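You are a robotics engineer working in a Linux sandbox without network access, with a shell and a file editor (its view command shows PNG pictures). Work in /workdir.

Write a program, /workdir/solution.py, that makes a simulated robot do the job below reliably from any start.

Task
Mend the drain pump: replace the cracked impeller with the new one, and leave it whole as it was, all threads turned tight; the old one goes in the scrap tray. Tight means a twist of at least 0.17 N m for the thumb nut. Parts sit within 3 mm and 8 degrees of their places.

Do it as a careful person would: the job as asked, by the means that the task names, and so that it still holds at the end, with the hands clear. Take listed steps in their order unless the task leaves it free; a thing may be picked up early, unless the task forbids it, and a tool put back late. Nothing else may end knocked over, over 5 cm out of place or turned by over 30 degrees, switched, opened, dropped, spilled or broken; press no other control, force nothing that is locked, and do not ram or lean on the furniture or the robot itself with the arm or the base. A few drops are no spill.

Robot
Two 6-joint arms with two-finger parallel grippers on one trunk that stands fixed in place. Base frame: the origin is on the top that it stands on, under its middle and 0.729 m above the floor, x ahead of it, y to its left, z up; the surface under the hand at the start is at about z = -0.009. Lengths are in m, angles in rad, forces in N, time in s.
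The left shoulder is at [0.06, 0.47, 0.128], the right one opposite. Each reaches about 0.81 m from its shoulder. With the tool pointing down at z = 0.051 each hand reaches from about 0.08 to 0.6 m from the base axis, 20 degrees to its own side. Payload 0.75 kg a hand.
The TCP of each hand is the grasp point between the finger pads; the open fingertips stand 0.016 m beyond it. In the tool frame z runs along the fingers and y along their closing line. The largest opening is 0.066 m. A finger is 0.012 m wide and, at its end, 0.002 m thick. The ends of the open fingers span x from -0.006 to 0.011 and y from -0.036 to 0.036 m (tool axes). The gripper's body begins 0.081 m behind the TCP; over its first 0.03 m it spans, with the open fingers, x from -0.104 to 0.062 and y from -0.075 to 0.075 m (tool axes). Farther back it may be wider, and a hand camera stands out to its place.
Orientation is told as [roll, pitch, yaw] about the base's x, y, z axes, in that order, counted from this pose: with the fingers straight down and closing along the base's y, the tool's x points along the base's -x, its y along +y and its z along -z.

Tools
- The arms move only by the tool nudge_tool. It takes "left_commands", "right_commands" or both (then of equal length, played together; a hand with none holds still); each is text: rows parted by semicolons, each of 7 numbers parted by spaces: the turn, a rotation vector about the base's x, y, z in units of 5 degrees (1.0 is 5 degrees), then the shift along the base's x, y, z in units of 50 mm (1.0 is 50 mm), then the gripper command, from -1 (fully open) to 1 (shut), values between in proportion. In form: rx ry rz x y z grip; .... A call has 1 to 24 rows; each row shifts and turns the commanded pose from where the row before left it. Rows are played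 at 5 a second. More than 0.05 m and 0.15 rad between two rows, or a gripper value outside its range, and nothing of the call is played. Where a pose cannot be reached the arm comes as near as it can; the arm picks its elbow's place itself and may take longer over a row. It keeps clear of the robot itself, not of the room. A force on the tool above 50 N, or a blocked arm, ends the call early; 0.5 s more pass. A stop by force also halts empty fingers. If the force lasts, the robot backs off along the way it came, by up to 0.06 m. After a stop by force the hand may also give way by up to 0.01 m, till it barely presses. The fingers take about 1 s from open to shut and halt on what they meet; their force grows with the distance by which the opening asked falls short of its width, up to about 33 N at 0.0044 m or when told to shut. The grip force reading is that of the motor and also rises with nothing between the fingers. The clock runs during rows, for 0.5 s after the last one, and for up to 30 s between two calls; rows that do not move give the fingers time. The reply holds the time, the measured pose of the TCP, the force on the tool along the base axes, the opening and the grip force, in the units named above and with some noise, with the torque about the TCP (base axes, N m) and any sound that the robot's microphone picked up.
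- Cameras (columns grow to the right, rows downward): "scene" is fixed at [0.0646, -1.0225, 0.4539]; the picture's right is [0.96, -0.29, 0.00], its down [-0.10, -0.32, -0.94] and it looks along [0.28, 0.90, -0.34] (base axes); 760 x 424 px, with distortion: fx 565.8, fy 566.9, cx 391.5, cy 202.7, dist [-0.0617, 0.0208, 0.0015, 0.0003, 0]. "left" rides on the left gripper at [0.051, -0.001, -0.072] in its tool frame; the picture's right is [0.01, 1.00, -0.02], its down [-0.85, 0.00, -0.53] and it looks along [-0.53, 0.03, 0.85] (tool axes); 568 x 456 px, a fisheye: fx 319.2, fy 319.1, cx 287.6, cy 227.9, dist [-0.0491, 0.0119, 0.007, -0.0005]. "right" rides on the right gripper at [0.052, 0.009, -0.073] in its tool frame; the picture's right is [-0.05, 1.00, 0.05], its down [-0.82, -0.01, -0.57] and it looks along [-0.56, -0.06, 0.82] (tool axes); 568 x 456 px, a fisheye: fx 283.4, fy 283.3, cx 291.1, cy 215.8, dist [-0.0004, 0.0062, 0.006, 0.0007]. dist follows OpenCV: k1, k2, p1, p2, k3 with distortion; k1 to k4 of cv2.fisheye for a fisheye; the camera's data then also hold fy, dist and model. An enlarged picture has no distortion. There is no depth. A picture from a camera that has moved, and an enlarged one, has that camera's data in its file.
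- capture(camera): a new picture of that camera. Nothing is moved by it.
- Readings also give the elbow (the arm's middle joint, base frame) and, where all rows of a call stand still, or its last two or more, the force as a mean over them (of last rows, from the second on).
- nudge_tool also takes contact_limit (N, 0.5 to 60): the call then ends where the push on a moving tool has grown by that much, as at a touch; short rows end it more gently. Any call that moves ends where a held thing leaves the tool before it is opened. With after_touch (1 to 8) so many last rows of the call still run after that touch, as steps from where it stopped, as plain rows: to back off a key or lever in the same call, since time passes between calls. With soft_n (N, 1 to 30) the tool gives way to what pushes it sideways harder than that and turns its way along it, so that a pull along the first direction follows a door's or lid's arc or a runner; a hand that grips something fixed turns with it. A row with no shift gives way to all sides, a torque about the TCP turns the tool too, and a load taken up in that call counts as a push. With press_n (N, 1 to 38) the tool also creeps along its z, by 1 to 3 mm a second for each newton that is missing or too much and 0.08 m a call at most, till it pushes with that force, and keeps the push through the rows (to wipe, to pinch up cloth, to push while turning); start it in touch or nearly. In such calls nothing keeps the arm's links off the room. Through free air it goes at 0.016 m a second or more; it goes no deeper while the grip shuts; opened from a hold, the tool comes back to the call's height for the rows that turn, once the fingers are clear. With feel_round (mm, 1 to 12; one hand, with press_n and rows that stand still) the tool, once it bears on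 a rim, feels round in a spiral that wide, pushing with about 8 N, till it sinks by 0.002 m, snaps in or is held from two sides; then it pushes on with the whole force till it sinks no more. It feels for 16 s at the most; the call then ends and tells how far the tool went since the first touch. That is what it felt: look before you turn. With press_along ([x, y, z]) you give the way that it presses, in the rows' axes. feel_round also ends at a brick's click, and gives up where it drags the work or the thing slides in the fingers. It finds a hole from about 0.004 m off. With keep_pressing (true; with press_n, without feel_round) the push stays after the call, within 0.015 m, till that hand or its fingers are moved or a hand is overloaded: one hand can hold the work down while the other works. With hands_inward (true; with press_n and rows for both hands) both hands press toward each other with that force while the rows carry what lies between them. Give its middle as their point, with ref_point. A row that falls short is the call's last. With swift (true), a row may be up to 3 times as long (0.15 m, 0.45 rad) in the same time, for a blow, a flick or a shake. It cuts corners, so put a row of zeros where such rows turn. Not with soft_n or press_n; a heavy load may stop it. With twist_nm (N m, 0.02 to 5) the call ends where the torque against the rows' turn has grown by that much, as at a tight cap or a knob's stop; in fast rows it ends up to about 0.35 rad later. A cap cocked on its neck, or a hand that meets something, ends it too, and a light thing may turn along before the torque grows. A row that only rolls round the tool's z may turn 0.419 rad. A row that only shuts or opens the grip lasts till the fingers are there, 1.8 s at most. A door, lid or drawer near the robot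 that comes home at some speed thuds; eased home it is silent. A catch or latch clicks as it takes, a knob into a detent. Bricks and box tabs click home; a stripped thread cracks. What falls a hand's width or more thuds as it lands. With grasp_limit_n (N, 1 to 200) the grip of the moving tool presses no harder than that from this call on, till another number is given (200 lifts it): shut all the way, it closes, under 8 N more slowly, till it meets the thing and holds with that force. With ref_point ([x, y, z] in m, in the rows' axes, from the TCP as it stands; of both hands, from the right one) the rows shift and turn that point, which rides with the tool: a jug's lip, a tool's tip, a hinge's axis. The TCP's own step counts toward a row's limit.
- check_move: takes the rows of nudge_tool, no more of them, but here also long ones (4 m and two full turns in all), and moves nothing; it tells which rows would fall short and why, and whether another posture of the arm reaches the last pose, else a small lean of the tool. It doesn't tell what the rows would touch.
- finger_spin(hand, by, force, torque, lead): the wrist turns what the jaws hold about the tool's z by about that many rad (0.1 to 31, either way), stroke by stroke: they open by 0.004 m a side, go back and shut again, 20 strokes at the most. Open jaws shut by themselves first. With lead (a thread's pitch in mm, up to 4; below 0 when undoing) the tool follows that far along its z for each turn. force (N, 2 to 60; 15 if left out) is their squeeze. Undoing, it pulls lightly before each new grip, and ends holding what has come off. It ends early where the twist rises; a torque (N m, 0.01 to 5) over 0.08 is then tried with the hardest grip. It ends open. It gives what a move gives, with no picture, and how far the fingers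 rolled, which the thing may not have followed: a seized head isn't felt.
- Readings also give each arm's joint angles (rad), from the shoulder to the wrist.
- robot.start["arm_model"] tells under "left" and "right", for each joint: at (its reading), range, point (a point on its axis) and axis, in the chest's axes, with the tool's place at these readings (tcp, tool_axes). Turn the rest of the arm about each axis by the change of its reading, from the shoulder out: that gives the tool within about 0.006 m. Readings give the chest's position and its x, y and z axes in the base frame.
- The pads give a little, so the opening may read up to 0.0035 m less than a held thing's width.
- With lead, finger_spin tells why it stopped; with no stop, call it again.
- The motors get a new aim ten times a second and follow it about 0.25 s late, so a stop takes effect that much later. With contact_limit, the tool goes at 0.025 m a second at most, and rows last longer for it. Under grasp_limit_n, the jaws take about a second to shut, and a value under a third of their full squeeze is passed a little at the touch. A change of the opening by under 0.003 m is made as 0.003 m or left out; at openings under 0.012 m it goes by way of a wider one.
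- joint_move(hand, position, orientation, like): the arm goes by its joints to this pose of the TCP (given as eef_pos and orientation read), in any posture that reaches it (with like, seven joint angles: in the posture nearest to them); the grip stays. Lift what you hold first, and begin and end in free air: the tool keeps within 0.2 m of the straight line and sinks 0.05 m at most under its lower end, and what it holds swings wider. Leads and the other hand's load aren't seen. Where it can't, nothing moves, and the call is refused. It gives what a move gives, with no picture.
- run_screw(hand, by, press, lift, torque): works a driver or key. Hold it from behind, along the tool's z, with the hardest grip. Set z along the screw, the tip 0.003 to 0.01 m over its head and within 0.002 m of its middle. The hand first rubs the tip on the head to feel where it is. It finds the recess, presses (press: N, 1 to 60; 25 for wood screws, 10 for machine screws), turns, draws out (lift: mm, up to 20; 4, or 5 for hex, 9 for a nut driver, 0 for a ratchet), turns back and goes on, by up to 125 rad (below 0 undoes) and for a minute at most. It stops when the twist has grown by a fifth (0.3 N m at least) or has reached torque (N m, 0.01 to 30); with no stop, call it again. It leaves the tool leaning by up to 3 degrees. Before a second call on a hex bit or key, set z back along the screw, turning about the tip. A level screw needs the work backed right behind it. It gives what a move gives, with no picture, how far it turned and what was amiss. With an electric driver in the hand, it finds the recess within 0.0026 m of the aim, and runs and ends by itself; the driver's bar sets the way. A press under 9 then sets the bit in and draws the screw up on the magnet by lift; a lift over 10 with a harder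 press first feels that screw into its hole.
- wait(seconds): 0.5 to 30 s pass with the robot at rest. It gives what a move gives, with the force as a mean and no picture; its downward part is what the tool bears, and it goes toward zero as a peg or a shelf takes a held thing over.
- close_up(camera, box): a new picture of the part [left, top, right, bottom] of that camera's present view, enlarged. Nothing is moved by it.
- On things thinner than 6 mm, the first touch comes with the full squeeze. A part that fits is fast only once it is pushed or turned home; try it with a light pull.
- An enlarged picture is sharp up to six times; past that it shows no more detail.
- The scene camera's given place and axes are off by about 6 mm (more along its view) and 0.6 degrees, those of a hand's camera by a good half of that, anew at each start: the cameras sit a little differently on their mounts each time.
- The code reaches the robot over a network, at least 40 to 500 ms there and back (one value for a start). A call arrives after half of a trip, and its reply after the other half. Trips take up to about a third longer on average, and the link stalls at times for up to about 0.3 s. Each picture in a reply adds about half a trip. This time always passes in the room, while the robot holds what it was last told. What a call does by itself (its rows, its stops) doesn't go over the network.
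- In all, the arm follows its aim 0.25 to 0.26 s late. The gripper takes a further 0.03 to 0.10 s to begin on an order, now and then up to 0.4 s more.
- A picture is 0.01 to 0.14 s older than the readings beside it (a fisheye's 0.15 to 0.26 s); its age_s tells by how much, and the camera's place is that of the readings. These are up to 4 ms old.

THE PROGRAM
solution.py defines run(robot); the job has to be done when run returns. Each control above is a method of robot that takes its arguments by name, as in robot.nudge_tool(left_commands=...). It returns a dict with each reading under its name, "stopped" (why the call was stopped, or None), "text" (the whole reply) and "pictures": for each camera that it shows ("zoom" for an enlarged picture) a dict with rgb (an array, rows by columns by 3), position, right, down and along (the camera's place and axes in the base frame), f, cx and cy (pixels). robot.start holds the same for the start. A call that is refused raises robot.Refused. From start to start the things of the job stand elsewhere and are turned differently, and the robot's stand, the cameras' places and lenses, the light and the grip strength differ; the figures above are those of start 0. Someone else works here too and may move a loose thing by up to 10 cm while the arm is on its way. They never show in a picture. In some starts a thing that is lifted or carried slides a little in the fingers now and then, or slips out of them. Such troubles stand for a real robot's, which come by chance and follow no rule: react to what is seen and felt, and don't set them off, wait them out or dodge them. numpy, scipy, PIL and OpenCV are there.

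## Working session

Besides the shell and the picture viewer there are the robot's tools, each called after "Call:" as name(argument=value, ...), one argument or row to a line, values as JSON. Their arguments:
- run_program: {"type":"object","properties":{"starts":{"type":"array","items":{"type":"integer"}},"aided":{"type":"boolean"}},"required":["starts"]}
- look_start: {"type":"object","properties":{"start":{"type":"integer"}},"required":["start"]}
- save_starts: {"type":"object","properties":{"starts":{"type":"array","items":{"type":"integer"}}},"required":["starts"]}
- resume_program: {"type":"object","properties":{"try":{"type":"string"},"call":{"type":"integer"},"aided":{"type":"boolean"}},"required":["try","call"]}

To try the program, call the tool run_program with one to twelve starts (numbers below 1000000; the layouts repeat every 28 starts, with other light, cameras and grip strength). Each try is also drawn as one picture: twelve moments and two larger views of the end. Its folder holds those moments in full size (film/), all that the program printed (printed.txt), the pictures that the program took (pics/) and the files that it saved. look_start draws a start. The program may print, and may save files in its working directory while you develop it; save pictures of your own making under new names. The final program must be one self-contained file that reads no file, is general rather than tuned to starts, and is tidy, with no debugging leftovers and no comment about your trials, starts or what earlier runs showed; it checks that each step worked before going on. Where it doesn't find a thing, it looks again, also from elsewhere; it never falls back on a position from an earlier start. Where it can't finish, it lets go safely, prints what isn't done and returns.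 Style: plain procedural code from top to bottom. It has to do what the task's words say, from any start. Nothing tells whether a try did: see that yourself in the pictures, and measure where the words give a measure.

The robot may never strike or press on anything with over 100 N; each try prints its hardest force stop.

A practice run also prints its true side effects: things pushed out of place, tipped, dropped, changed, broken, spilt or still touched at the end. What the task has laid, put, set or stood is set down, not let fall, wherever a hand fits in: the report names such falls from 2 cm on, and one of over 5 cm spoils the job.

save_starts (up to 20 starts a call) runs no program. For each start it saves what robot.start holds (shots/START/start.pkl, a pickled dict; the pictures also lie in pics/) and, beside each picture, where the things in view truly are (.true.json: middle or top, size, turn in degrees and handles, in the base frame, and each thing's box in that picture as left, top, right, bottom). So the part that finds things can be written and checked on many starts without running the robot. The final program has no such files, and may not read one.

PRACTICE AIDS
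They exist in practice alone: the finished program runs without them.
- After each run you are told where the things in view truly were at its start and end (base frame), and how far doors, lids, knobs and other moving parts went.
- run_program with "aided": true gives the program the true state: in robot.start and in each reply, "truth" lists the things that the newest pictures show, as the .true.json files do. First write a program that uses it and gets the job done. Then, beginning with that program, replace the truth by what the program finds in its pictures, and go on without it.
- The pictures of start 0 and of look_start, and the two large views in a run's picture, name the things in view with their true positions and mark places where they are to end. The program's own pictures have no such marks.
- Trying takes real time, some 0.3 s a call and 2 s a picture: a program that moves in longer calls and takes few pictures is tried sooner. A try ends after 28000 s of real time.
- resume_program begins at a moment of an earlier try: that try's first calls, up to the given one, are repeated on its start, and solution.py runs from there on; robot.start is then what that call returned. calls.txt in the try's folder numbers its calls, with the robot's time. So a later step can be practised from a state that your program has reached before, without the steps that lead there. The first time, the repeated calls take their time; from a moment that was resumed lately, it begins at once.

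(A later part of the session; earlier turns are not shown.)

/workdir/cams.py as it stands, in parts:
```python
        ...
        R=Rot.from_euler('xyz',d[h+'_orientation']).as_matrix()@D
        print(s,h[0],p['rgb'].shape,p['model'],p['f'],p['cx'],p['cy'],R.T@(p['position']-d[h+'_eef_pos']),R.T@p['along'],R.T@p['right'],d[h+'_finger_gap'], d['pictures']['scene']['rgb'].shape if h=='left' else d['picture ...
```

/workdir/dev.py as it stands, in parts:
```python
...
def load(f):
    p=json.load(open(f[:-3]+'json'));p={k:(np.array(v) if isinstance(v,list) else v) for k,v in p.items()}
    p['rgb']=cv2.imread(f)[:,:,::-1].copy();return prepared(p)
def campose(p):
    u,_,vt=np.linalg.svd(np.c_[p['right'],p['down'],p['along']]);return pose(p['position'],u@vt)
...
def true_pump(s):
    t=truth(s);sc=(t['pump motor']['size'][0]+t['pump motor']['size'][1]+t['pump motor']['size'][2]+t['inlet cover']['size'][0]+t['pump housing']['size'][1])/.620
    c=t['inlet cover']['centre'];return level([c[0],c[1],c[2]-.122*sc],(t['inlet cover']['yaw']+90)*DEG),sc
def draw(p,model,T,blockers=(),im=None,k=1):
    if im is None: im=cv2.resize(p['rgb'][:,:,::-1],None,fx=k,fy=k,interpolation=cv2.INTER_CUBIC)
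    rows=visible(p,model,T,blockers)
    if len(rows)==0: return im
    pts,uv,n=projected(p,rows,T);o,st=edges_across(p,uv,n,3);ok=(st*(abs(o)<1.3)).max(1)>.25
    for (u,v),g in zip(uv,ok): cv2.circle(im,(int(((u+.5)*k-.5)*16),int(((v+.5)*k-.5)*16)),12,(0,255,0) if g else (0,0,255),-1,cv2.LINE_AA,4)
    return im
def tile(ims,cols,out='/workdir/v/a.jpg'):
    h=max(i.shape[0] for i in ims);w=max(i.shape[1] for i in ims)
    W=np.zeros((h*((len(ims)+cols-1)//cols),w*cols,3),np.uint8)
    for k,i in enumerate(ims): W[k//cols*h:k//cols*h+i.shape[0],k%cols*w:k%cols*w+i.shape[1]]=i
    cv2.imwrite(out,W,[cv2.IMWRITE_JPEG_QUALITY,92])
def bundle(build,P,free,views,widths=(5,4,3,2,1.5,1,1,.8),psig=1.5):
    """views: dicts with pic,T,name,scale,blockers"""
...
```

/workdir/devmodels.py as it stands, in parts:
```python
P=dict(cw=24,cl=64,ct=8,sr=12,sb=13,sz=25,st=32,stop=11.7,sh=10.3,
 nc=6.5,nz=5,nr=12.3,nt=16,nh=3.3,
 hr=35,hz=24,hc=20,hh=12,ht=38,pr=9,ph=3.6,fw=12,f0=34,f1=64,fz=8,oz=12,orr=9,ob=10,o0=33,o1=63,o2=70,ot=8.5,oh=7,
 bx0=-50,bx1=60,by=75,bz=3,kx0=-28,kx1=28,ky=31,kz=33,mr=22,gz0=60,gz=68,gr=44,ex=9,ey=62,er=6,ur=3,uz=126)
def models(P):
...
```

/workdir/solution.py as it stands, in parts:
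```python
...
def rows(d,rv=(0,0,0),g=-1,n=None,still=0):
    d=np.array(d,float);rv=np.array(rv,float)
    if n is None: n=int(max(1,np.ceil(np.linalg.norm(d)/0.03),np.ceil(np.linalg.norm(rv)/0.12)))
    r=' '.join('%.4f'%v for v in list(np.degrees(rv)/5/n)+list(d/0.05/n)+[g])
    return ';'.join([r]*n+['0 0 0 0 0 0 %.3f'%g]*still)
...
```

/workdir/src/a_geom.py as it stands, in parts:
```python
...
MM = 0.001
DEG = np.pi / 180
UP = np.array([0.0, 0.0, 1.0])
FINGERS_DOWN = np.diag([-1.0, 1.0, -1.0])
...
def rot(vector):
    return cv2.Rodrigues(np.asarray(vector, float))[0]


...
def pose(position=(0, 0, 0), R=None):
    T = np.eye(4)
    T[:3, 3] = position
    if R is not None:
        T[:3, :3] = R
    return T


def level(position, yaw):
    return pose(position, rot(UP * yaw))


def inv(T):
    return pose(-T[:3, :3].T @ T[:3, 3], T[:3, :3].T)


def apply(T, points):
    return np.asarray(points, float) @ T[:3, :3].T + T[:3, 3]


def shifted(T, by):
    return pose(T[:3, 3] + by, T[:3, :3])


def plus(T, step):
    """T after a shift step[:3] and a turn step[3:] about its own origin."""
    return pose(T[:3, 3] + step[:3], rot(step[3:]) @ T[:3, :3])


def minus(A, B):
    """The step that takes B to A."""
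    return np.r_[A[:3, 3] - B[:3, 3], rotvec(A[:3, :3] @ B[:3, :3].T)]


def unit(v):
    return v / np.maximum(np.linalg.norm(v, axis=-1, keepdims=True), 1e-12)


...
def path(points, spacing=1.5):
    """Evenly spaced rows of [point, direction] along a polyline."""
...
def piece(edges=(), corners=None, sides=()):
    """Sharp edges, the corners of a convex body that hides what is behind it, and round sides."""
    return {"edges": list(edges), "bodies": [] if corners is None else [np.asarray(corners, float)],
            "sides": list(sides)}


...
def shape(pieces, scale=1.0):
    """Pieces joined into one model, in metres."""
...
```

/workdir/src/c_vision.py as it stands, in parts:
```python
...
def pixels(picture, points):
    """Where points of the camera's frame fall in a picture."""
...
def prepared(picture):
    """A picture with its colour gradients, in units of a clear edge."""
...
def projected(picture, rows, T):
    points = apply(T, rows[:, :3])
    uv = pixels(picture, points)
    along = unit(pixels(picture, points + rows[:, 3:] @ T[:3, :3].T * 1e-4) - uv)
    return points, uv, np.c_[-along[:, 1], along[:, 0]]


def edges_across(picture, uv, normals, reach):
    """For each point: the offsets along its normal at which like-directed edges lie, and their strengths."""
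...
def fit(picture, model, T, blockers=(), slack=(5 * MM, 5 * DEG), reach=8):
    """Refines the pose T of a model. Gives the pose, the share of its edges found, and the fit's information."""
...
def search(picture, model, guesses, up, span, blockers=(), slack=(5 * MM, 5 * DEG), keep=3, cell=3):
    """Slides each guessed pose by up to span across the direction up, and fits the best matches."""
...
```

View /workdir/v/a.jpg

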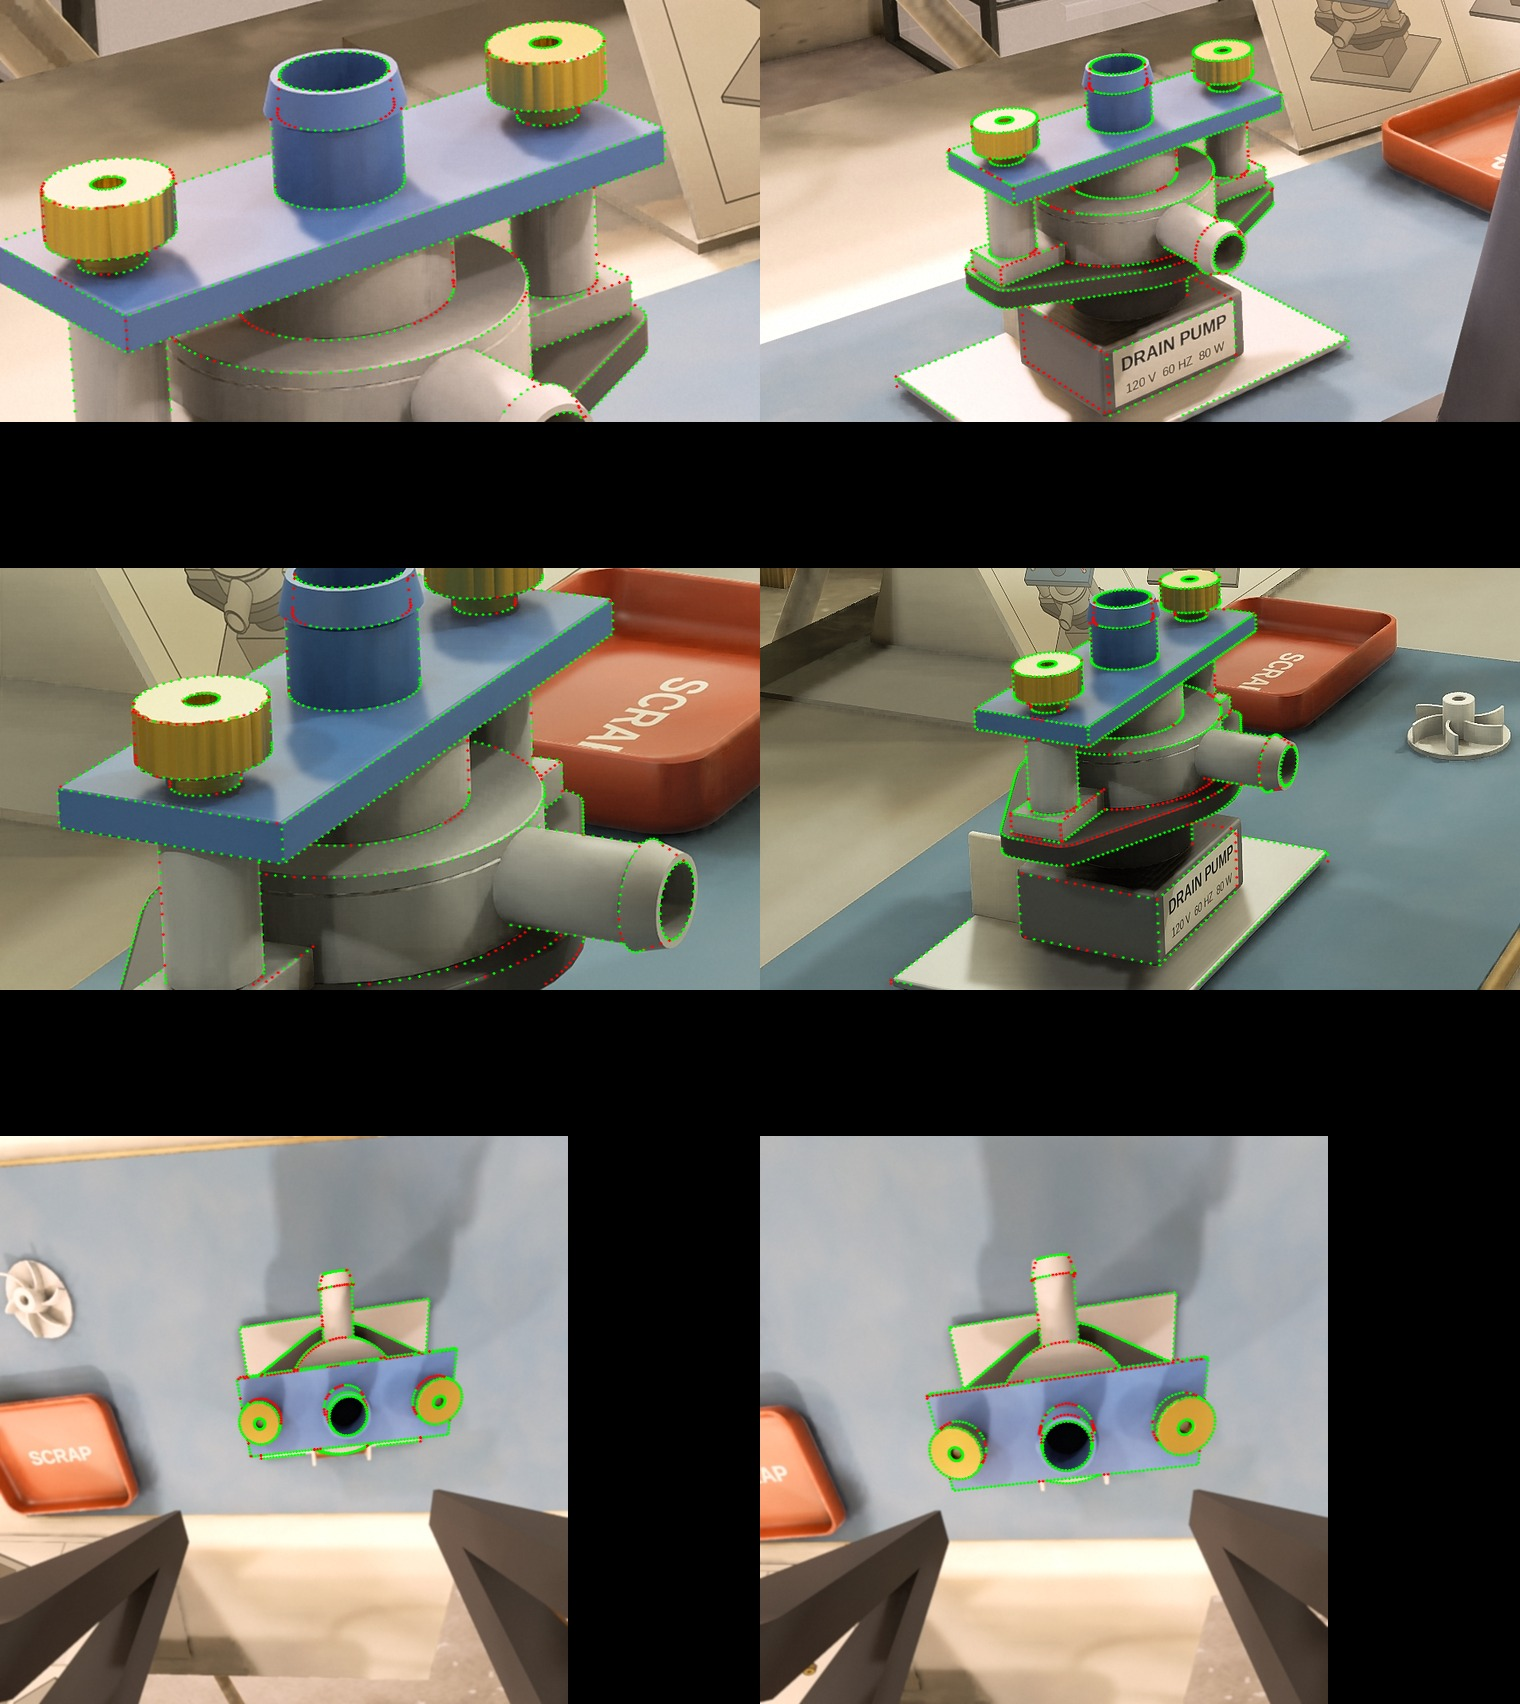

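```bash
cd /workdir; cat src/a_geom.py src/c_vision.py > solution.py; cat >> solution.py <<'E'
import pickle
def run(robot):
    T={t['name']:t for t in robot.start['truth']}
    c=np.array(T['inlet cover']['centre'])
    rng=np.random.default_rng(int(c[0]*1e4))
    log=[]
    robot.joint_move(hand='left',position=[0.25,0.27,0.32],orientation=[0,0,0])
    from scipy.spatial.transform import Rotation as Rot
    for h,sg,n in(('right',-1,16),('left',1,8)):
        p0=robot.start['pictures'][h]
        tool=lambda r:pose(r[h+'_eef_pos'],Rot.from_euler('xyz',r[h+'_orientation']).as_matrix()@FINGERS_DOWN)
        cam=inv(tool(robot.start))@pose(p0['position'],np.c_[p0['right'],p0['down'],p0['along']])
        def snap(pts,r,tag):
            uv=pixels(p0,pts);b=np.r_[np.clip(uv.min(0),0,[560,450]),np.clip(uv.max(0),8,[567,455])]
            z=robot.close_up(camera=h,box=[int(v) for v in b])['pictures']['zoom']
            log.append((tag,h,{k:v for k,v in r.items() if k.startswith(h)},z,b))
        robot.joint_move(hand=h,position=[0.2,sg*0.2,0.26],orientation=[0,0,0])
        for g in(-1,0.3):
            r=robot.nudge_tool(**{h+'_commands':';'.join(['0 0 0 0 0 0 %f'%g]*3)})
            snap(apply(inv(cam),[[x,y,0.016] for x in(-.015,.02) for y in(-.045,.045)]),r,'fingers')
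        robot.nudge_tool(**{h+'_commands':'0 0 0 0 0 0 -1'})
        for i in range(n):
            pos=[c[0]+rng.uniform(-.05,.03),c[1]+sg*rng.uniform(.02,.11),rng.uniform(.215,.28)]
            o=[rng.uniform(-.05,.3)*-sg,rng.uniform(-.2,.2),rng.uniform(-1.3,1.3)]
            try: robot.joint_move(hand=h,position=[float(v) for v in pos],orientation=o)
            except robot.Refused: continue
            r=robot.wait(seconds=0.5)
            snap(apply(inv(tool(r)@cam),[c+[x,y,z] for x in(-.05,.05) for y in(-.06,.06) for z in(-.1,0)]),r,'pump')
        robot.joint_move(hand=h,position=[0.22,sg*0.27,0.32],orientation=[0,0,0])
    pickle.dump((robot.start['arm_model'],log),open('log.pkl','wb'))
    if c[1]>0.03: print(robot.check_move(right_commands='0 0 0 0 0 0 -1')['text'],robot.check_move(right_commands='0 0 0 0 9 0 -1')['text'])
E
```

```text
(no output)
```

Call:
run_program(
  starts=[1,3,5,6,10,17,19,27],
  aided=true,
)

```text
start 1: the program ran to its end; ended at 79 s after 85 calls; force stops 0; side effects: none; picture: runs/007_start1/film.png
truly, at the start (base frame, m): new impeller middle [0.174, -0.085, 0.015], turned 141.0 degrees; pump housing middle [0.227, 0.033, 0.085], turned -81.0 degrees; inlet cover middle [0.242, 0.035, 0.118], turned -81.0 degrees; thumb nut middle [0.235, 0.083, 0.118], turned -81.0 degrees; thumb nut middle [0.25, -0.012, 0.118], turned -81.0 degrees; scrap top [0.363, -0.199, 0.009], turned 103.0 degrees; scrap tray middle [0.363, -0.199, 0.016], turned 103.0 degrees; pump motor middle [0.247, 0.036, 0.063], turned -81.0 degrees; pump repair board middle [0.246, 0.02, -0.001], turned -77.0 degrees; leaflet middle [0.567, -0.276, 0.126], turned -77.0 degrees; empty jar middle [0.384, -0.417, 0.052],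 turned -77.0 degrees; iron heat dial middle [0.733, 0.136, 0.229], turned to 0.0 degrees (shut 0.0, open 270.0); iron middle [0.729, 0.15, 0.226], turned -77.0 degrees
truly, at the end (base frame, m): new impeller middle [0.174, -0.085, 0.015], turned 141.0 degrees; pump housing middle [0.227, 0.033, 0.085], turned -81.0 degrees; inlet cover middle [0.242, 0.035, 0.118], turned -81.0 degrees; thumb nut middle [0.235, 0.083, 0.118], turned -81.0 degrees; thumb nut middle [0.25, -0.012, 0.118], turned -81.0 degrees; scrap top [0.363, -0.199, 0.009], turned 103.0 degrees; scrap tray middle [0.363, -0.199, 0.016], turned 103.0 degrees; empty jar middle [0.384, -0.417, 0.052], turned -77.0 degrees; pump motor middle [0.247, 0.036, 0.063], turned -81.0 degrees; pump repair board middle [0.246, 0.02, -0.001], turned -77.0 degrees; leaflet middle [0.567, -0.276, 0.126], turned -77.0 degrees
truly, parts that move: iron heat dial turns from 0 (shut) to 270 (open) degrees: 0 at the start, 0 to 0 on the way, 0 at the end
every row is in reach right hand would fall short: row 1 (row 1: joint 5 at its end (1 is at the shoulder); short by 0.218 m and 0.0 rad; no clear posture reaches the last pose from here)

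start 3: the program ran to its end; ended at 79 s after 83 calls; force stops 0; side effects: none; picture: runs/007_start3/film.png
truly, at the start (base frame, m): new impeller middle [0.194, -0.264, 0.014], turned -67.0 degrees; pump housing middle [0.248, -0.057, 0.09], turned -85.0 degrees; inlet cover middle [0.264, -0.056, 0.125], turned -85.0 degrees; thumb nut middle [0.259, -0.004, 0.125], turned -85.0 degrees; thumb nut middle [0.269, -0.108, 0.125], turned -85.0 degrees; scrap top [0.344, -0.309, 0.007], turned 90.0 degrees; laundry detergent middle [0.427, 0.465, 0.135], turned -24.0 degrees; scrap tray middle [0.344, -0.309, 0.014], turned 90.0 degrees; leaflet middle [0.526, -0.416, 0.125], turned -91.0 degrees; pump motor middle [0.269, -0.055, 0.066], turned -85.0 degrees; pump repair board middle [0.265, -0.072, -0.002], turned -89.0 degrees
truly, at the end (base frame, m): new impeller middle [0.194, -0.264, 0.014], turned -67.0 degrees; pump housing middle [0.248, -0.057, 0.09], turned -85.0 degrees; inlet cover middle [0.264, -0.056, 0.125], turned -85.0 degrees; thumb nut middle [0.259, -0.004, 0.125], turned -85.0 degrees; thumb nut middle [0.269, -0.108, 0.125], turned -85.0 degrees; scrap top [0.344, -0.309, 0.007], turned 90.0 degrees; scrap tray middle [0.344, -0.309, 0.014], turned 90.0 degrees; laundry detergent middle [0.427, 0.465, 0.135], turned -24.0 degrees; pump motor middle [0.269, -0.055, 0.066], turned -85.0 degrees; gloss black can middle [-0.061, -0.316, 0.087], turned -44.0 degrees; pump repair board middle [0.265, -0.072, -0.002], turned -89.0 degrees; leaflet middle [0.526, -0.416, 0.125], turned -91.0 degrees

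start 5: the program ran to its end; ended at 88 s after 87 calls; force stops 0; side effects: none; picture: runs/007_start5/film.png
truly, at the start (base frame, m): new impeller middle [0.137, -0.084, 0.02], turned 23.0 degrees; pump housing middle [0.236, -0.01, 0.092], turned -71.0 degrees; inlet cover middle [0.251, -0.005, 0.125], turned -71.0 degrees; thumb nut middle [0.235, 0.042, 0.125], turned -71.0 degrees; thumb nut middle [0.268, -0.052, 0.125], turned -71.0 degrees; scrap top [0.356, -0.232, 0.013], turned 88.0 degrees; pump motor middle [0.256, -0.004, 0.069], turned -71.0 degrees; scrap tray middle [0.356, -0.232, 0.02], turned 88.0 degrees; pump repair board middle [0.256, -0.02, 0.004], turned -84.0 degrees; leaflet middle [0.536, -0.354, 0.131], turned -84.0 degrees
truly, at the end (base frame, m): new impeller middle [0.137, -0.084, 0.02], turned 23.0 degrees; pump housing middle [0.236, -0.01, 0.092], turned -71.0 degrees; inlet cover middle [0.251, -0.005, 0.125], turned -71.0 degrees; thumb nut middle [0.235, 0.042, 0.125], turned -71.0 degrees; thumb nut middle [0.268, -0.052, 0.125], turned -71.0 degrees; scrap top [0.356, -0.232, 0.013], turned 88.0 degrees; scrap tray middle [0.356, -0.232, 0.02], turned 88.0 degrees; pump motor middle [0.256, -0.004, 0.069], turned -71.0 degrees; pump repair board middle [0.256, -0.02, 0.004], turned -84.0 degrees; leaflet middle [0.536, -0.354, 0.131], turned -84.0 degrees

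start 6: the program ran to its end; ended at 108 s after 85 calls; force stops 0; side effects: none; picture: runs/007_start6/film.png
truly, at the start (base frame, m): new impeller middle [0.208, -0.163, 0.013], turned 79.0 degrees; pump housing middle [0.255, 0.006, 0.087], turned -83.0 degrees; inlet cover middle [0.272, 0.008, 0.121], turned -83.0 degrees; thumb nut middle [0.265, 0.058, 0.121], turned -83.0 degrees; thumb nut middle [0.278, -0.042, 0.121], turned -83.0 degrees; scrap top [0.411, -0.22, 0.006], turned 110.0 degrees; pump motor middle [0.276, 0.008, 0.064], turned -83.0 degrees; scrap tray middle [0.411, -0.22, 0.013], turned 110.0 degrees; pump repair board middle [0.28, -0.007, -0.004], turned -76.0 degrees; leaflet middle [0.608, -0.295, 0.123], turned -76.0 degrees; iron heat dial middle [0.763, 0.122, 0.225], turned to 0.0 degrees (shut 0.0, open 270.0); iron middle [0.76, 0.135, 0.222], turned -76.0 degrees
truly, at the end (base frame, m): new impeller middle [0.208, -0.163, 0.013], turned 79.0 degrees; pump housing middle [0.255, 0.006, 0.087], turned -83.0 degrees; inlet cover middle [0.272, 0.008, 0.121], turned -83.0 degrees; thumb nut middle [0.265, 0.058, 0.121], turned -83.0 degrees; thumb nut middle [0.278, -0.042, 0.121], turned -83.0 degrees; scrap top [0.411, -0.22, 0.006], turned 110.0 degrees; scrap tray middle [0.411, -0.22, 0.013], turned 110.0 degrees; pump motor middle [0.276, 0.008, 0.064], turned -83.0 degrees; canning jar middle [0.367, 0.516, 0.046], turned -108.0 degrees; pump repair board middle [0.28, -0.007, -0.004], turned -76.0 degrees; leaflet middle [0.608, -0.295, 0.123], turned -76.0 degrees
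truly, parts that move: iron heat dial turns from 0 (shut) to 270 (open) degrees: 0 at the start, 0 to 0 on the way, 0 at the end

start 10: the program ran to its end; ended at 93 s after 85 calls; force stops 0; side effects: none; picture: runs/007_start10/film.png
truly, at the start (base frame, m): new impeller middle [0.294, -0.151, 0.019], turned 62.0 degrees; pump housing middle [0.274, -0.005, 0.093], turned -83.0 degrees; inlet cover middle [0.29, -0.003, 0.126], turned -83.0 degrees; thumb nut middle [0.284, 0.047, 0.126], turned -83.0 degrees; thumb nut middle [0.296, -0.053, 0.126], turned -83.0 degrees; scrap top [0.422, -0.232, 0.012], turned 108.0 degrees; pump motor middle [0.295, -0.002, 0.069], turned -83.0 degrees; scrap tray middle [0.422, -0.232, 0.019], turned 108.0 degrees; pump repair board middle [0.295, -0.014, 0.003], turned -75.0 degrees; canning jar middle [0.355, -0.468, 0.052], turned -152.0 degrees; leaflet middle [0.63, -0.271, 0.129], turned -75.0 degrees; iron heat dial middle [0.777, 0.119, 0.236], turned to 0.0 degrees (shut 0.0, open 270.0)
truly, at the end (base frame, m): new impeller middle [0.294, -0.151, 0.019], turned 62.0 degrees; pump housing middle [0.274, -0.005, 0.093], turned -83.0 degrees; inlet cover middle [0.29, -0.003, 0.126], turned -83.0 degrees; thumb nut middle [0.284, 0.047, 0.126], turned -83.0 degrees; thumb nut middle [0.296, -0.053, 0.126], turned -83.0 degrees; scrap top [0.422, -0.232, 0.012], turned 108.0 degrees; canning jar middle [0.355, -0.468, 0.052], turned -152.0 degrees; scrap tray middle [0.422, -0.232, 0.019], turned 108.0 degrees; pump motor middle [0.295, -0.002, 0.069], turned -83.0 degrees; pump repair board middle [0.295, -0.014, 0.003], turned -75.0 degrees
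truly, parts that move: iron heat dial turns from 0 (shut) to 270 (open) degrees: 0 at the start, 0 to 0 on the way, 0 at the end

start 17: the program ran to its end; ended at 113 s after 87 calls; force stops 0; side effects: none; picture: runs/007_start17/film.png
truly, at the start (base frame, m): new impeller middle [0.072, -0.119, 0.02], turned 10.0 degrees; pump housing middle [0.193, -0.069, 0.094], turned -92.0 degrees; inlet cover middle [0.209, -0.07, 0.129], turned -92.0 degrees; thumb nut middle [0.211, -0.019, 0.129], turned -92.0 degrees; thumb nut middle [0.207, -0.121, 0.129], turned -92.0 degrees; scrap top [0.222, -0.28, 0.013], turned 84.0 degrees; bleach jug middle [0.421, 0.436, 0.143], turned 153.0 degrees; leaflet middle [0.415, -0.47, 0.131], turned -94.0 degrees; scrap tray middle [0.222, -0.28, 0.02], turned 84.0 degrees; pump motor middle [0.214, -0.07, 0.071], turned -92.0 degrees; pump repair board middle [0.2, -0.055, 0.004], turned -95.0 degrees; cream pillowcase middle [0.659, -0.484, 0.161], its own corners [[0.559, -0.29, 0.158], [0.558, -0.297, 0.16], [0.557, -0.296, 0.162], [0.565, -0.292, 0.162]], 28% lying open
truly, at the end (base frame, m): new impeller middle [0.072, -0.119, 0.02], turned 10.0 degrees; pump housing middle [0.193, -0.069, 0.094], turned -92.0 degrees; inlet cover middle [0.209, -0.07, 0.129], turned -92.0 degrees; thumb nut middle [0.211, -0.019, 0.129], turned -92.0 degrees; thumb nut middle [0.207, -0.121, 0.129], turned -92.0 degrees; scrap top [0.222, -0.28, 0.013], turned 84.0 degrees; scrap tray middle [0.222, -0.28, 0.02], turned 84.0 degrees; bleach jug middle [0.421, 0.436, 0.143], turned 153.0 degrees; pump motor middle [0.214, -0.07, 0.071], turned -92.0 degrees; leaflet middle [0.415, -0.47, 0.131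], turned -94.0 degrees; pump repair board middle [0.2, -0.055, 0.004], turned -95.0 degrees

start 19: the program ran to its end; ended at 92 s after 87 calls; force stops 0; side effects: none; picture: runs/007_start19/film.png
truly, at the start (base frame, m): new impeller middle [0.11, -0.11, 0.021], turned -9.0 degrees; pump housing middle [0.232, -0.067, 0.098], turned -78.0 degrees; inlet cover middle [0.248, -0.064, 0.133], turned -78.0 degrees; thumb nut middle [0.237, -0.013, 0.133], turned -78.0 degrees; thumb nut middle [0.259, -0.115, 0.133], turned -78.0 degrees; scrap top [0.319, -0.278, 0.016], turned 90.0 degrees; scrap tray middle [0.319, -0.278, 0.023], turned 90.0 degrees; leaflet middle [0.505, -0.415, 0.132], turned -88.0 degrees; pump motor middle [0.253, -0.063, 0.074], turned -78.0 degrees; pump repair board middle [0.25, -0.051, 0.006], turned -90.0 degrees
truly, at the end (base frame, m): new impeller middle [0.11, -0.11, 0.021], turned -9.0 degrees; pump housing middle [0.232, -0.067, 0.098], turned -78.0 degrees; inlet cover middle [0.248, -0.064, 0.133], turned -78.0 degrees; thumb nut middle [0.237, -0.013, 0.133], turned -78.0 degrees; thumb nut middle [0.259, -0.115, 0.133], turned -78.0 degrees; scrap top [0.319, -0.278, 0.016], turned 90.0 degrees; scrap tray middle [0.319, -0.278, 0.023], turned 90.0 degrees; pump motor middle [0.253, -0.063, 0.074], turned -78.0 degrees; pump repair board middle [0.25, -0.051, 0.006], turned -90.0 degrees; leaflet middle [0.505, -0.415, 0.132], turned -88.0 degrees

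start 27: the program ran to its end; ended at 88 s after 87 calls; force stops 0; side effects: none; picture: runs/007_start27/film.png
truly, at the start (base frame, m): new impeller middle [0.136, -0.065, 0.022], turned -6.0 degrees; pump housing middle [0.245, -0.012, 0.098], turned -88.0 degrees; inlet cover middle [0.261, -0.012, 0.133], turned -88.0 degrees; thumb nut middle [0.26, 0.04, 0.133], turned -88.0 degrees; thumb nut middle [0.263, -0.064, 0.133], turned -88.0 degrees; scrap top [0.301, -0.246, 0.015], turned 90.0 degrees; pump motor middle [0.266, -0.012, 0.074], turned -88.0 degrees; scrap tray middle [0.301, -0.246, 0.022], turned 90.0 degrees; pump repair board middle [0.26, -0.022, 0.005], turned -90.0 degrees; leaflet middle [0.518, -0.389, 0.132], turned -89.0 degrees
truly, at the end (base frame, m): new impeller middle [0.136, -0.065, 0.022], turned -6.0 degrees; pump housing middle [0.245, -0.012, 0.098], turned -88.0 degrees; inlet cover middle [0.261, -0.012, 0.133], turned -88.0 degrees; thumb nut middle [0.26, 0.04, 0.133], turned -88.0 degrees; thumb nut middle [0.263, -0.064, 0.133], turned -88.0 degrees; scrap top [0.301, -0.246, 0.015], turned 90.0 degrees; scrap tray middle [0.301, -0.246, 0.022], turned 90.0 degrees; pump motor middle [0.266, -0.012, 0.074], turned -88.0 degrees; bleach jug middle [0.441, 0.498, 0.145], turned 149.0 degrees; pump repair board middle [0.26, -0.022, 0.005], turned -90.0 degrees; leaflet middle [0.518, -0.389, 0.132], turned -89.0 degrees
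```

```bash
cd /workdir; cat > fing.py <<'E'
exec(open('dev.py').read())
S=[1,3,5,6,10,17,19,27]
tool=lambda r,h:pose(r[h+'_eef_pos'],Rot.from_euler('xyz',r[h+'_orientation']).as_matrix()@FINGERS_DOWN)
groups=[]
for s in S:
    am,log=pickle.load(open(f'runs/007_start{s}/log.pkl','rb'))
    for h in('right','left'):
        cams=[inv(tool(r,h))@campose(z) for t,hh,r,z,b in log if hh==h]
        d=np.array([minus(c,cams[0]) for c in cams]);cam=plus(cams[0],d.mean(0))
        vs=[(prepared(z),r[h+'_finger_gap']) for t,hh,r,z,b in log if hh==h and t=='fingers']
        groups.append(dict(s=s,h=h,cam0=cam,d=np.zeros(6),vs=vs))
print('cam std',d.std(0),[v[1] for v in vs])
names='xa xb xo t z xc yc xd yd xe ye'.split()
x=np.array([-2,7.5,7.5,2,16,-8,0,13,0,13,22.]);x=np.r_[x,x,0]
def model(x,gap):
    E=[]
    for k,sg in enumerate((-1,1)):
        xa,xb,xo,t,z,xc,yc,xd,yd,xe,ye=x[11*k:11*k+11];g=gap*500+x[22]
        A,B,O=(xa,0,z),(xb,0,z),(xo,t,z)
        for a,b,n in((A,B,24),(B,O,4),(A,(xc,yc,-20),40),(B,(xd,yd,-20),15),(O,(xe,ye,-20),40)):
            a,b=[np.array([p[0],sg*(p[1]+g),p[2]]) for p in(a,b)]
            E.append(np.c_[(a+(b-a)*((np.arange(n)+1)/(n+1))[:,None])*MM,np.tile(unit(b-a),(n,1))])
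    return np.vstack(E)
mk=lambda e:dict(edges=e,sides=[],faces=np.zeros((0,4)))
for g in groups:
    p,gap=g['vs'][0]
    r=search(p,mk(model(x,gap)),[inv(g['cam0'])],UP,.008,slack=(.003,.003),cell=5)[0]
    g['d']=minus(inv(r['pose']),g['cam0'])
n=len(x)
for w in(12,12,10,8,6,5,4,3,2,2,1.5,1,1,1,.8,.8):
    N=n+6*len(groups);H=np.eye(N)*1e-2;b=np.zeros(N)
    for i,g in enumerate(groups):
        sl=slice(n+6*i,n+6*i+6);pr=np.repeat([1/.002**2,1/.0035**2],3);H[sl,sl]+=np.diag(pr);b[sl]-=pr*g['d']
        for p,gap in g['vs']:
            T=inv(plus(g['cam0'],g['d']));rows=model(x,gap);pts,uv,nn=projected(p,rows,T)
            J=np.zeros((len(rows),N))
            for k in range(n): J[:,k]=((pixels(p,apply(T,model(x+np.eye(n)[k]*.01,gap)[:,:3]))-uv)*nn).sum(1)/.01
            for k in range(6): J[:,n+6*i+k]=((pixels(p,apply(inv(plus(g['cam0'],g['d']+np.eye(6)[k]*1e-5)),rows[:,:3]))-uv)*nn).sum(1)/1e-5
            o,st=edges_across(p,uv,nn,int(2*w)+2);l=st*np.exp(-.5*(o/w)**2);ii=l.argmax(1);a=np.arange(len(ii))
            wt=l[a,ii]/np.maximum(st[a,ii],1)/(w)**2*((uv>4)&(uv<563)).all(1);H+=(J.T*wt)@J;b+=(J.T*wt)@o[a,ii]
    d=np.linalg.solve(H,b);x+=d[:n]
    for i,g in enumerate(groups): g['d']+=d[n+6*i:n+6*i+6]
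print(names);print(x[:11]);print(x[11:]);print(np.sqrt(np.diag(np.linalg.inv(H)))[11:n])
D=np.array([g['d'] for g in groups]);print(D.mean(0),D.std(0),abs(D).max(0))
pickle.dump({(g['s'],g['h']):plus(g['cam0'],g['d']) for g in groups},open('cams.pkl','wb'))
tile([draw(p,mk(model(x,gap)),inv(plus(g['cam0'],g['d']))) for g in groups[1:7:2] for p,gap in g['vs']],3)
E
python3 fing.py
```

```text
cam std [0.0001 0.0002 0.0001 0.0009 0.0007 0.0005] [0.0659, 0.0234]
['xa', 'xb', 'xo', 't', 'z', 'xc', 'yc', 'xd', 'yd', 'xe', 'ye']
[ -1.1907   8.7852   8.8519   1.5678  15.7759 -14.1023   3.6442  19.9071  -3.4528  15.6973  18.1117]
[ -1.167    8.9155   8.8289   1.6349  15.6998 -14.2341   3.6307  23.2339  -3.5966  15.6383  18.136   -0.1081]
[0.4992 0.4986 0.4989 0.0693 0.5018 0.5292 0.0614 0.5348 0.0728 0.5102 0.2864 0.0071]
[ 0.      0.0005 -0.     -0.0012 -0.0002 -0.0001] [0.0028 0.0016 0.0032 0.0039 0.0036 0.0037] [0.0062 0.0034 0.0067 0.0075 0.0078 0.0091]
```

View /workdir/v/a.jpg

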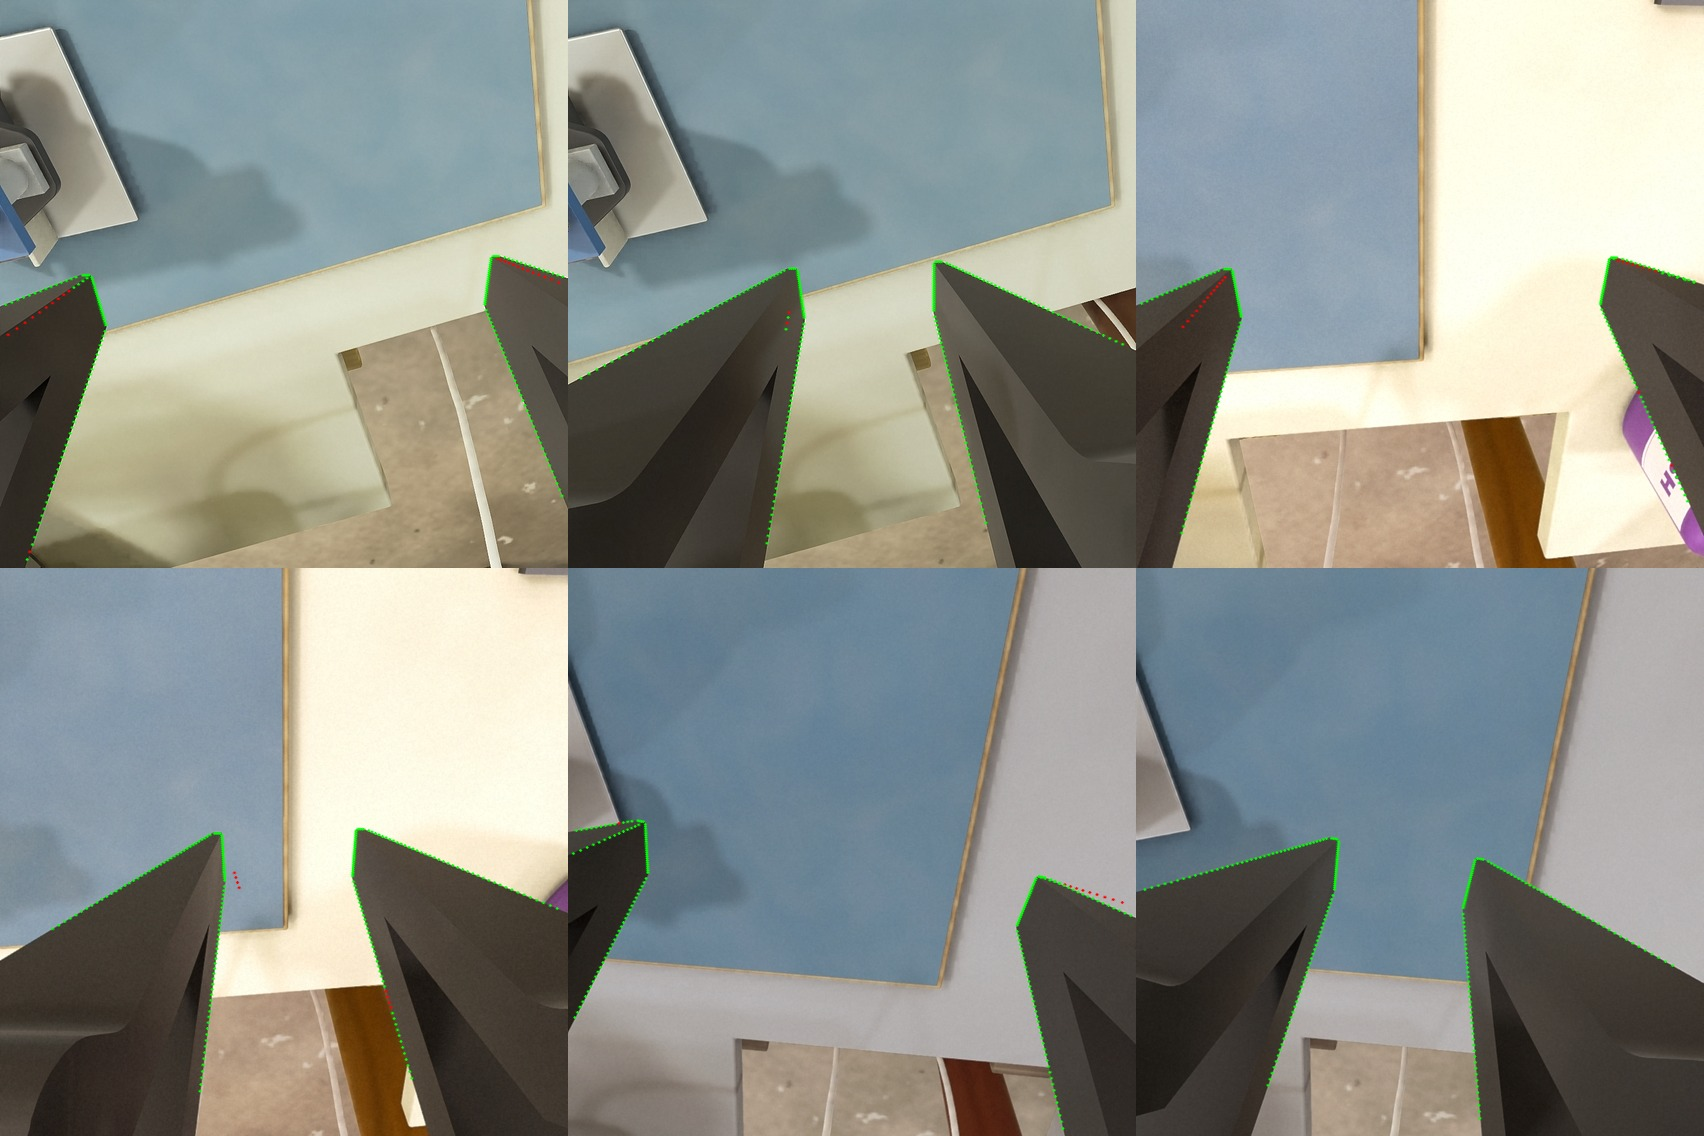

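```bash
cd /workdir; cat >> devmodels.py <<'E'
P.update(ct=7.8,sr=12.9,sb=14.3,sz=24,st=32,stop=12.9,sh=10.7,nz=5.5,hr=36.7,hz=22,hc=21.7,fw=11,orr=9.6,ob=10.9,ot=9.5,oh=7.4,bz=6,kx0=-30,kx1=30,gz0=60.5,ex=8.6,ey=58,er=8.9,gr=44)
def finger_shape(gap):
    pieces=[]
    for side in(-1,1):
        at=lambda pts:np.array(pts)*(1,side,1)+(0,side*(gap/2/MM-0.1),0)
        pieces.append(piece([path(at([(-14.17,3.64,-20),(-1.18,0,15.74),(8.85,0,15.74),(8.85,1.6,15.74),(15.67,18.12,-20)]),0.6)],
            at([(-1.18,0,15.74),(8.85,0,15.74),(8.85,1.6,15.74),(-1.18,1.6,15.74),(-29,7.7,-60),(23.3,7.7,-60),(23.3,37,-60),(-29,37,-60)])))
        pieces.append(piece([],at([(x,y,z) for x in(-30,20) for y in(12,42) for z in(-24,-60)])))
    return shape(pieces)
tool=lambda r,h:pose(r[h+'_eef_pos'],Rot.from_euler('xyz',r[h+'_orientation']).as_matrix()@FINGERS_DOWN)
E
cat > t.py <<'E'
exec(open('dev.py').read());exec(open('devmodels.py').read())
cams=pickle.load(open('cams.pkl','rb'))
views=[];F=finger_shape(.066)
for s in [1,3,5,6,10,17,19,27]:
    W,sc=true_pump(s);m=shape(models(P)['pump'],sc)
    am,log=pickle.load(open(f'runs/007_start{s}/log.pkl','rb'))
    for t,h,r,z,b in log:
        if t!='pump':continue
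        p=prepared(z);C=inv(tool(r,h)@cams[s,h]);bl=[(F,inv(cams[s,h]))]
        f=search(p,m,[C@shifted(W,UP*dz)@level((0,0,0),a*DEG) for a in(-3,0,3) for dz in(-.008,0,.008)],C[:3,2],0.025,bl,cell=4,slack=(.02,.1))[0]
        p['maps']={}
        views.append(dict(pic=p,T=f['pose'],name='pump',scale=sc,blockers=bl,s=s,h=h,r=r,score=f['score']))
        if len(views)%5: p['gx']=p['gy']=None
print(np.sort([v['score'] for v in views])[[0,1,2,5,10,50,-1]])
sub=[v for v in views if v['pic']['gx'] is not None]
for s in(3,8,18,27):
    W,sc=true_pump(s);m=shape(models(P)['pump'],sc)
    for f in sorted(glob.glob(f'runs/006_start{s}/pics/*zoom.png'))[:2]:
        p=load(f);C=inv(campose(p))
        r=search(p,m,[C@shifted(W,UP*dz) for dz in(-.008,0,.008)],C[:3,2],0.025,cell=4,slack=(.02,.1))[0]
        sub.append(dict(pic=p,T=r['pose'],name='pump',scale=sc))
free=[k for k in P if k not in('hh','ph','ur','uz','o0','f0','gz')]
bundle(models,P,free,sub,widths=(3,2,2,1.5,1.5,1,1,.8,.8))
json.dump(P,open('P.json','w'))
out=[];sh={}
for v in views:
    m=sh.setdefault(v['s'],None) or shape(models(P)['pump'],v['scale']);sh[v['s']]=m
    f=fit(prepared(v['pic']),m,v['T'],v['blockers'],slack=(.02,.1),reach=5)
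    out.append(dict(s=v['s'],h=v['h'],r=v['r'],**f))
print(np.sort([v['score'] for v in out])[[0,1,2,5,10,50,-1]])
pickle.dump(out,open('obs.pkl','wb'))
tile([draw(v['pic'],sh[v['s']],v['T'],v['blockers']) for v in sub[:18:3]],3)
E
python3 t.py; cat > kin.py <<'E'
exec(open('dev.py').read());exec(open('devmodels.py').read())
from scipy.optimize import least_squares
cams=pickle.load(open('cams.pkl','rb'));obs=pickle.load(open('obs.pkl','rb'));JJ=[0,1,3,4,5,6]
def chain(m,q):
    T=pose((0,0,.128));ax=[];pt=[]
    for k,j in enumerate(JJ):
        a=unit(np.array(m['axis'][j]));c=np.array(m['point'][j]);ax.append(T[:3,:3]@a);pt.append(apply(T,c))
        R=rot(a*(q[k]-m['at'][j]));T=T@pose(c-R@c,R)
    T=T@pose(m['tcp'],np.array(m['tool_axes']).T);ax=np.array(ax);pt=np.array(pt)
    return T,np.r_[np.cross(ax,T[:3,3]-pt).T,ax.T],pt
for s in [1,3,5,6,10,17,19,27]:
  am=pickle.load(open(f'shots/{s}/start.pkl','rb'))['arm_model'];W,sc=true_pump(s)
  for h in ['right']:
    O=[o for o in obs if o['s']==s and o['h']==h]
    for o in O:
        o['T']=tool(o['r'],h);_,o['J'],pt=chain(am[h],np.array(o['r'][h+'_joint angles'])[JJ])
        com=apply(o['T'],[0,0,-.13]);o['g']=np.einsum('ij,ij->i',np.cross(com-pt,-UP),o['J'][3:].T)
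    for name,sig in(('off',[.05]*6+[1e-6]*6+[1e-6]*3+[1e-6]*3),('off+cam',[.05]*6+[1e-6]*6+[.01]*3+[1e-6]*3),('all',[.05]*6+[.1]*6+[.01]*3+[.05]*3)):
        sig=np.array(sig+[.0004]*3+[1e-4,1e-4,.005,.003])
        def res(x,raw=False):
            x=x*sig;R=[];Wp=plus(W,x[18:24])
            for o in O:
                C=plus(o['T'],o['J']@(x[:6]+x[6:12]*o['g']))@plus(np.eye(4),x[12:18])@cams[s,h]
                M=o['pose']@pose((0,0,.11));M[:3,3]*=1+x[24]
                R.append(minus(C@M,Wp@pose((0,0,.11*(1+x[24])))))
            R=np.array(R)
            return R if raw else np.r_[(R/([.0003]*3+[.0015]*3)).ravel(),x/sig]
        x=least_squares(res,np.zeros(25)).x
        print(s,name,'res',(res(x,1).std(0)*1000).round(1),'off',((x*sig)[:6]*1000).round(0),*(['sag',((x*sig)[6:12]*1000).round(0)] if name=='all' else []),'tool',((x*sig)[12:18]*1000).round(1) if name!='off' else '','sc %.4f'%(x*sig)[24])
E
python3 kin.py
```

```text
[0.6973 0.7096 0.7116 0.7238 0.7394 0.774  0.9136]
cw=23.91(0.01) cl=63.92(0.02) ct=7.56(0.02) sr=12.92(0.02) sb=14.20(0.02) sz=24.84(0.04) st=31.87(0.03) stop=12.49(0.01) sh=10.81(0.01) nc=6.38(0.06) nz=5.55(0.03) nr=12.27(0.01) nt=15.91(0.02) nh=3.27(0.01) hr=36.48(0.01) hz=21.53(0.04) hc=21.63(0.04) ht=38.11(0.04) pr=8.92(0.02) fw=10.97(0.03) f1=64.00(0.03) fz=7.56(0.05) oz=11.39(0.04) orr=9.54(0.02) ob=10.72(0.03) o1=63.01(0.02) o2=70.09(0.02) ot=9.02(0.03) oh=7.37(0.04) bx0=-49.72(0.03) bx1=59.67(0.05) by=74.82(0.03) bz=5.85(0.07) kx0=-30.51(0.06) kx1=31.25(0.13) ky=30.09(0.10) kz=33.36(0.10) mr=23.53(0.16) gz0=60.31(0.05) gr=44.00(1.50) ex=8.90(0.17) ey=58.57(0.27) er=8.36(0.28)
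[0.7332 0.771  0.7713 0.7811 0.8008 0.8354 0.9278]
1 off res [0.1 0.2 0.2 1.  0.7 0.8] off [ -6.  -4.   4.  11.   1. -47.] tool  sc -0.0019
1 off+cam res [0.1 0.2 0.2 1.  0.7 0.8] off [ -6.  -3.   3.  11.   1. -47.] tool [-0.2 -0.1 -0.1  0.   0.  -0. ] sc -0.0025
1 all res [0.1 0.2 0.2 0.7 0.8 0.8] off [ -6.  -1.  -0.  10.   1. -29.] sag [ 0. -5. 10.  1. -8.  1.] tool [ -0.3  -0.1  -0.1   0.3   1.3 -19.5] sc -0.0025
3 off res [0.2 0.3 0.5 2.1 1.9 1.2] off [-19.  -6.   0.  48.   7.  34.] tool  sc -0.0010
3 off+cam res [0.2 0.2 0.5 2.1 1.9 1.2] off [-20.  -6.   1.  48.   8.  34.] tool [ 0.4  0.1 -0.1 -0.   0.   0. ] sc 0.0012
3 all res [0.2 0.2 0.3 0.9 0.9 1.2] off [-19. -13.  21.  46.   7.  22.] sag [ -0.  12. -59.  18.  25.   1.] tool [-0.  -0.1 -0.2 -2.1  3.3  8.5] sc 0.0011
5 off res [0.2 0.2 0.3 1.4 0.8 0.9] off [ -7.  -6.   5.  33. -10. -41.] tool  sc -0.0008
5 off+cam res [0.2 0.2 0.3 1.4 0.9 0.9] off [ -7.  -6.   4.  33. -10. -41.] tool [-0.1 -0.1  0.8 -0.   0.  -0. ] sc -0.0018
5 all res [0.1 0.2 0.2 0.7 0.7 1. ] off [ -7. -13.  17.  32. -10. -13.] sag [ -0.  10. -34.  49.  31.  -1.] tool [ -0.3  -0.1   0.8  -0.7   2.  -30.2] sc -0.0015
6 off res [0.2 0.2 0.2 1.2 0.8 1.1] off [ 35.   7.  -0. -73. -34.  19.] tool  sc -0.0015
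6 off+cam res [0.2 0.2 0.2 1.2 0.8 1.1] off [ 35.   8.  -0. -73. -34.  20.] tool [-0.  -0.2 -0.7  0.   0.  -0. ] sc -0.0007
6 all res [0.1 0.2 0.1 0.8 0.8 1.1] off [ 35.  11. -10. -73. -36.  38.] sag [ -0.  -6.  33. -23. -56.  -1.] tool [ -0.1  -0.1  -1.    0.8   1.  -18.9] sc -0.0003
10 off res [0.2 0.2 0.2 1.5 1.7 1. ] off [ 2.  1. -3.  2.  3. 32.] tool  sc 0.0002
10 off+cam res [0.2 0.2 0.2 1.5 1.7 0.9] off [ 2.  1. -4.  2.  3. 32.] tool [ 0.  -0.   0.6 -0.   0.   0. ] sc -0.0008
10 all res [0.1 0.1 0.1 0.8 1.2 0.8] off [ 2. -3. -3. -0.  4. 10.] sag [-0.  7. -4. 12. 18. -1.] tool [-0.2 -0.2  0.7 -1.8  3.  16.1] sc -0.0006
17 off res [0.2 0.3 0.2 0.9 1.2 0.9] off [ -1.   4.  -2. -16.  14. -38.] tool  sc 0.0023
17 off+cam res [0.2 0.1 0.2 0.9 1.1 0.7] off [ -0.   4.   0. -16.  11. -37.] tool [-0.6  0.2  0.1 -0.  -0.   0. ] sc -0.0017
17 all res [0.1 0.1 0.2 0.6 0.8 0.7] off [  0.   9.  -5. -16.  11. -20.] sag [  0. -10.  14. -55. -19.  -1.] tool [ -0.5   0.1  -0.4  -0.7  -1.3 -16.5] sc -0.0016
19 off res [0.2 0.2 0.3 1.1 1.  0.6] off [  2.  -4.   8.  11. -21. -30.] tool  sc 0.0014
19 off+cam res [0.2 0.1 0.3 1.1 1.  0.6] off [  3.  -4.   9.  11. -22. -29.] tool [-0.4  0.   0.5 -0.  -0.  -0. ] sc -0.0007
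19 all res [0.2 0.1 0.2 1.1 0.7 0.5] off [  2.  -8.  32.  12. -24.   1.] sag [ -0.   7. -64. -56.   6.  -1.] tool [ -0.3  -0.   -0.5  -0.4  -1.  -29.7] sc -0.0001
27 off res [0.3 0.1 0.3 0.7 1.1 1.2] off [-21.  -9.   6.  65.  -9. -28.] tool  sc -0.0001
27 off+cam res [0.3 0.1 0.3 0.7 1.1 1.2] off [-21.  -9.   5.  65.  -9. -27.] tool [-0.2 -0.1  0.6 -0.  -0.   0. ] sc -0.0017
27 all res [0.3 0.1 0.1 1.1 0.7 1.1] off [-20. -16.  22.  64.  -9. -17.] sag [  0.  11. -45.  19.  33.   1.] tool [-0.2 -0.2  0.6 -1.4 -0.7 -9.8] sc -0.0020
```

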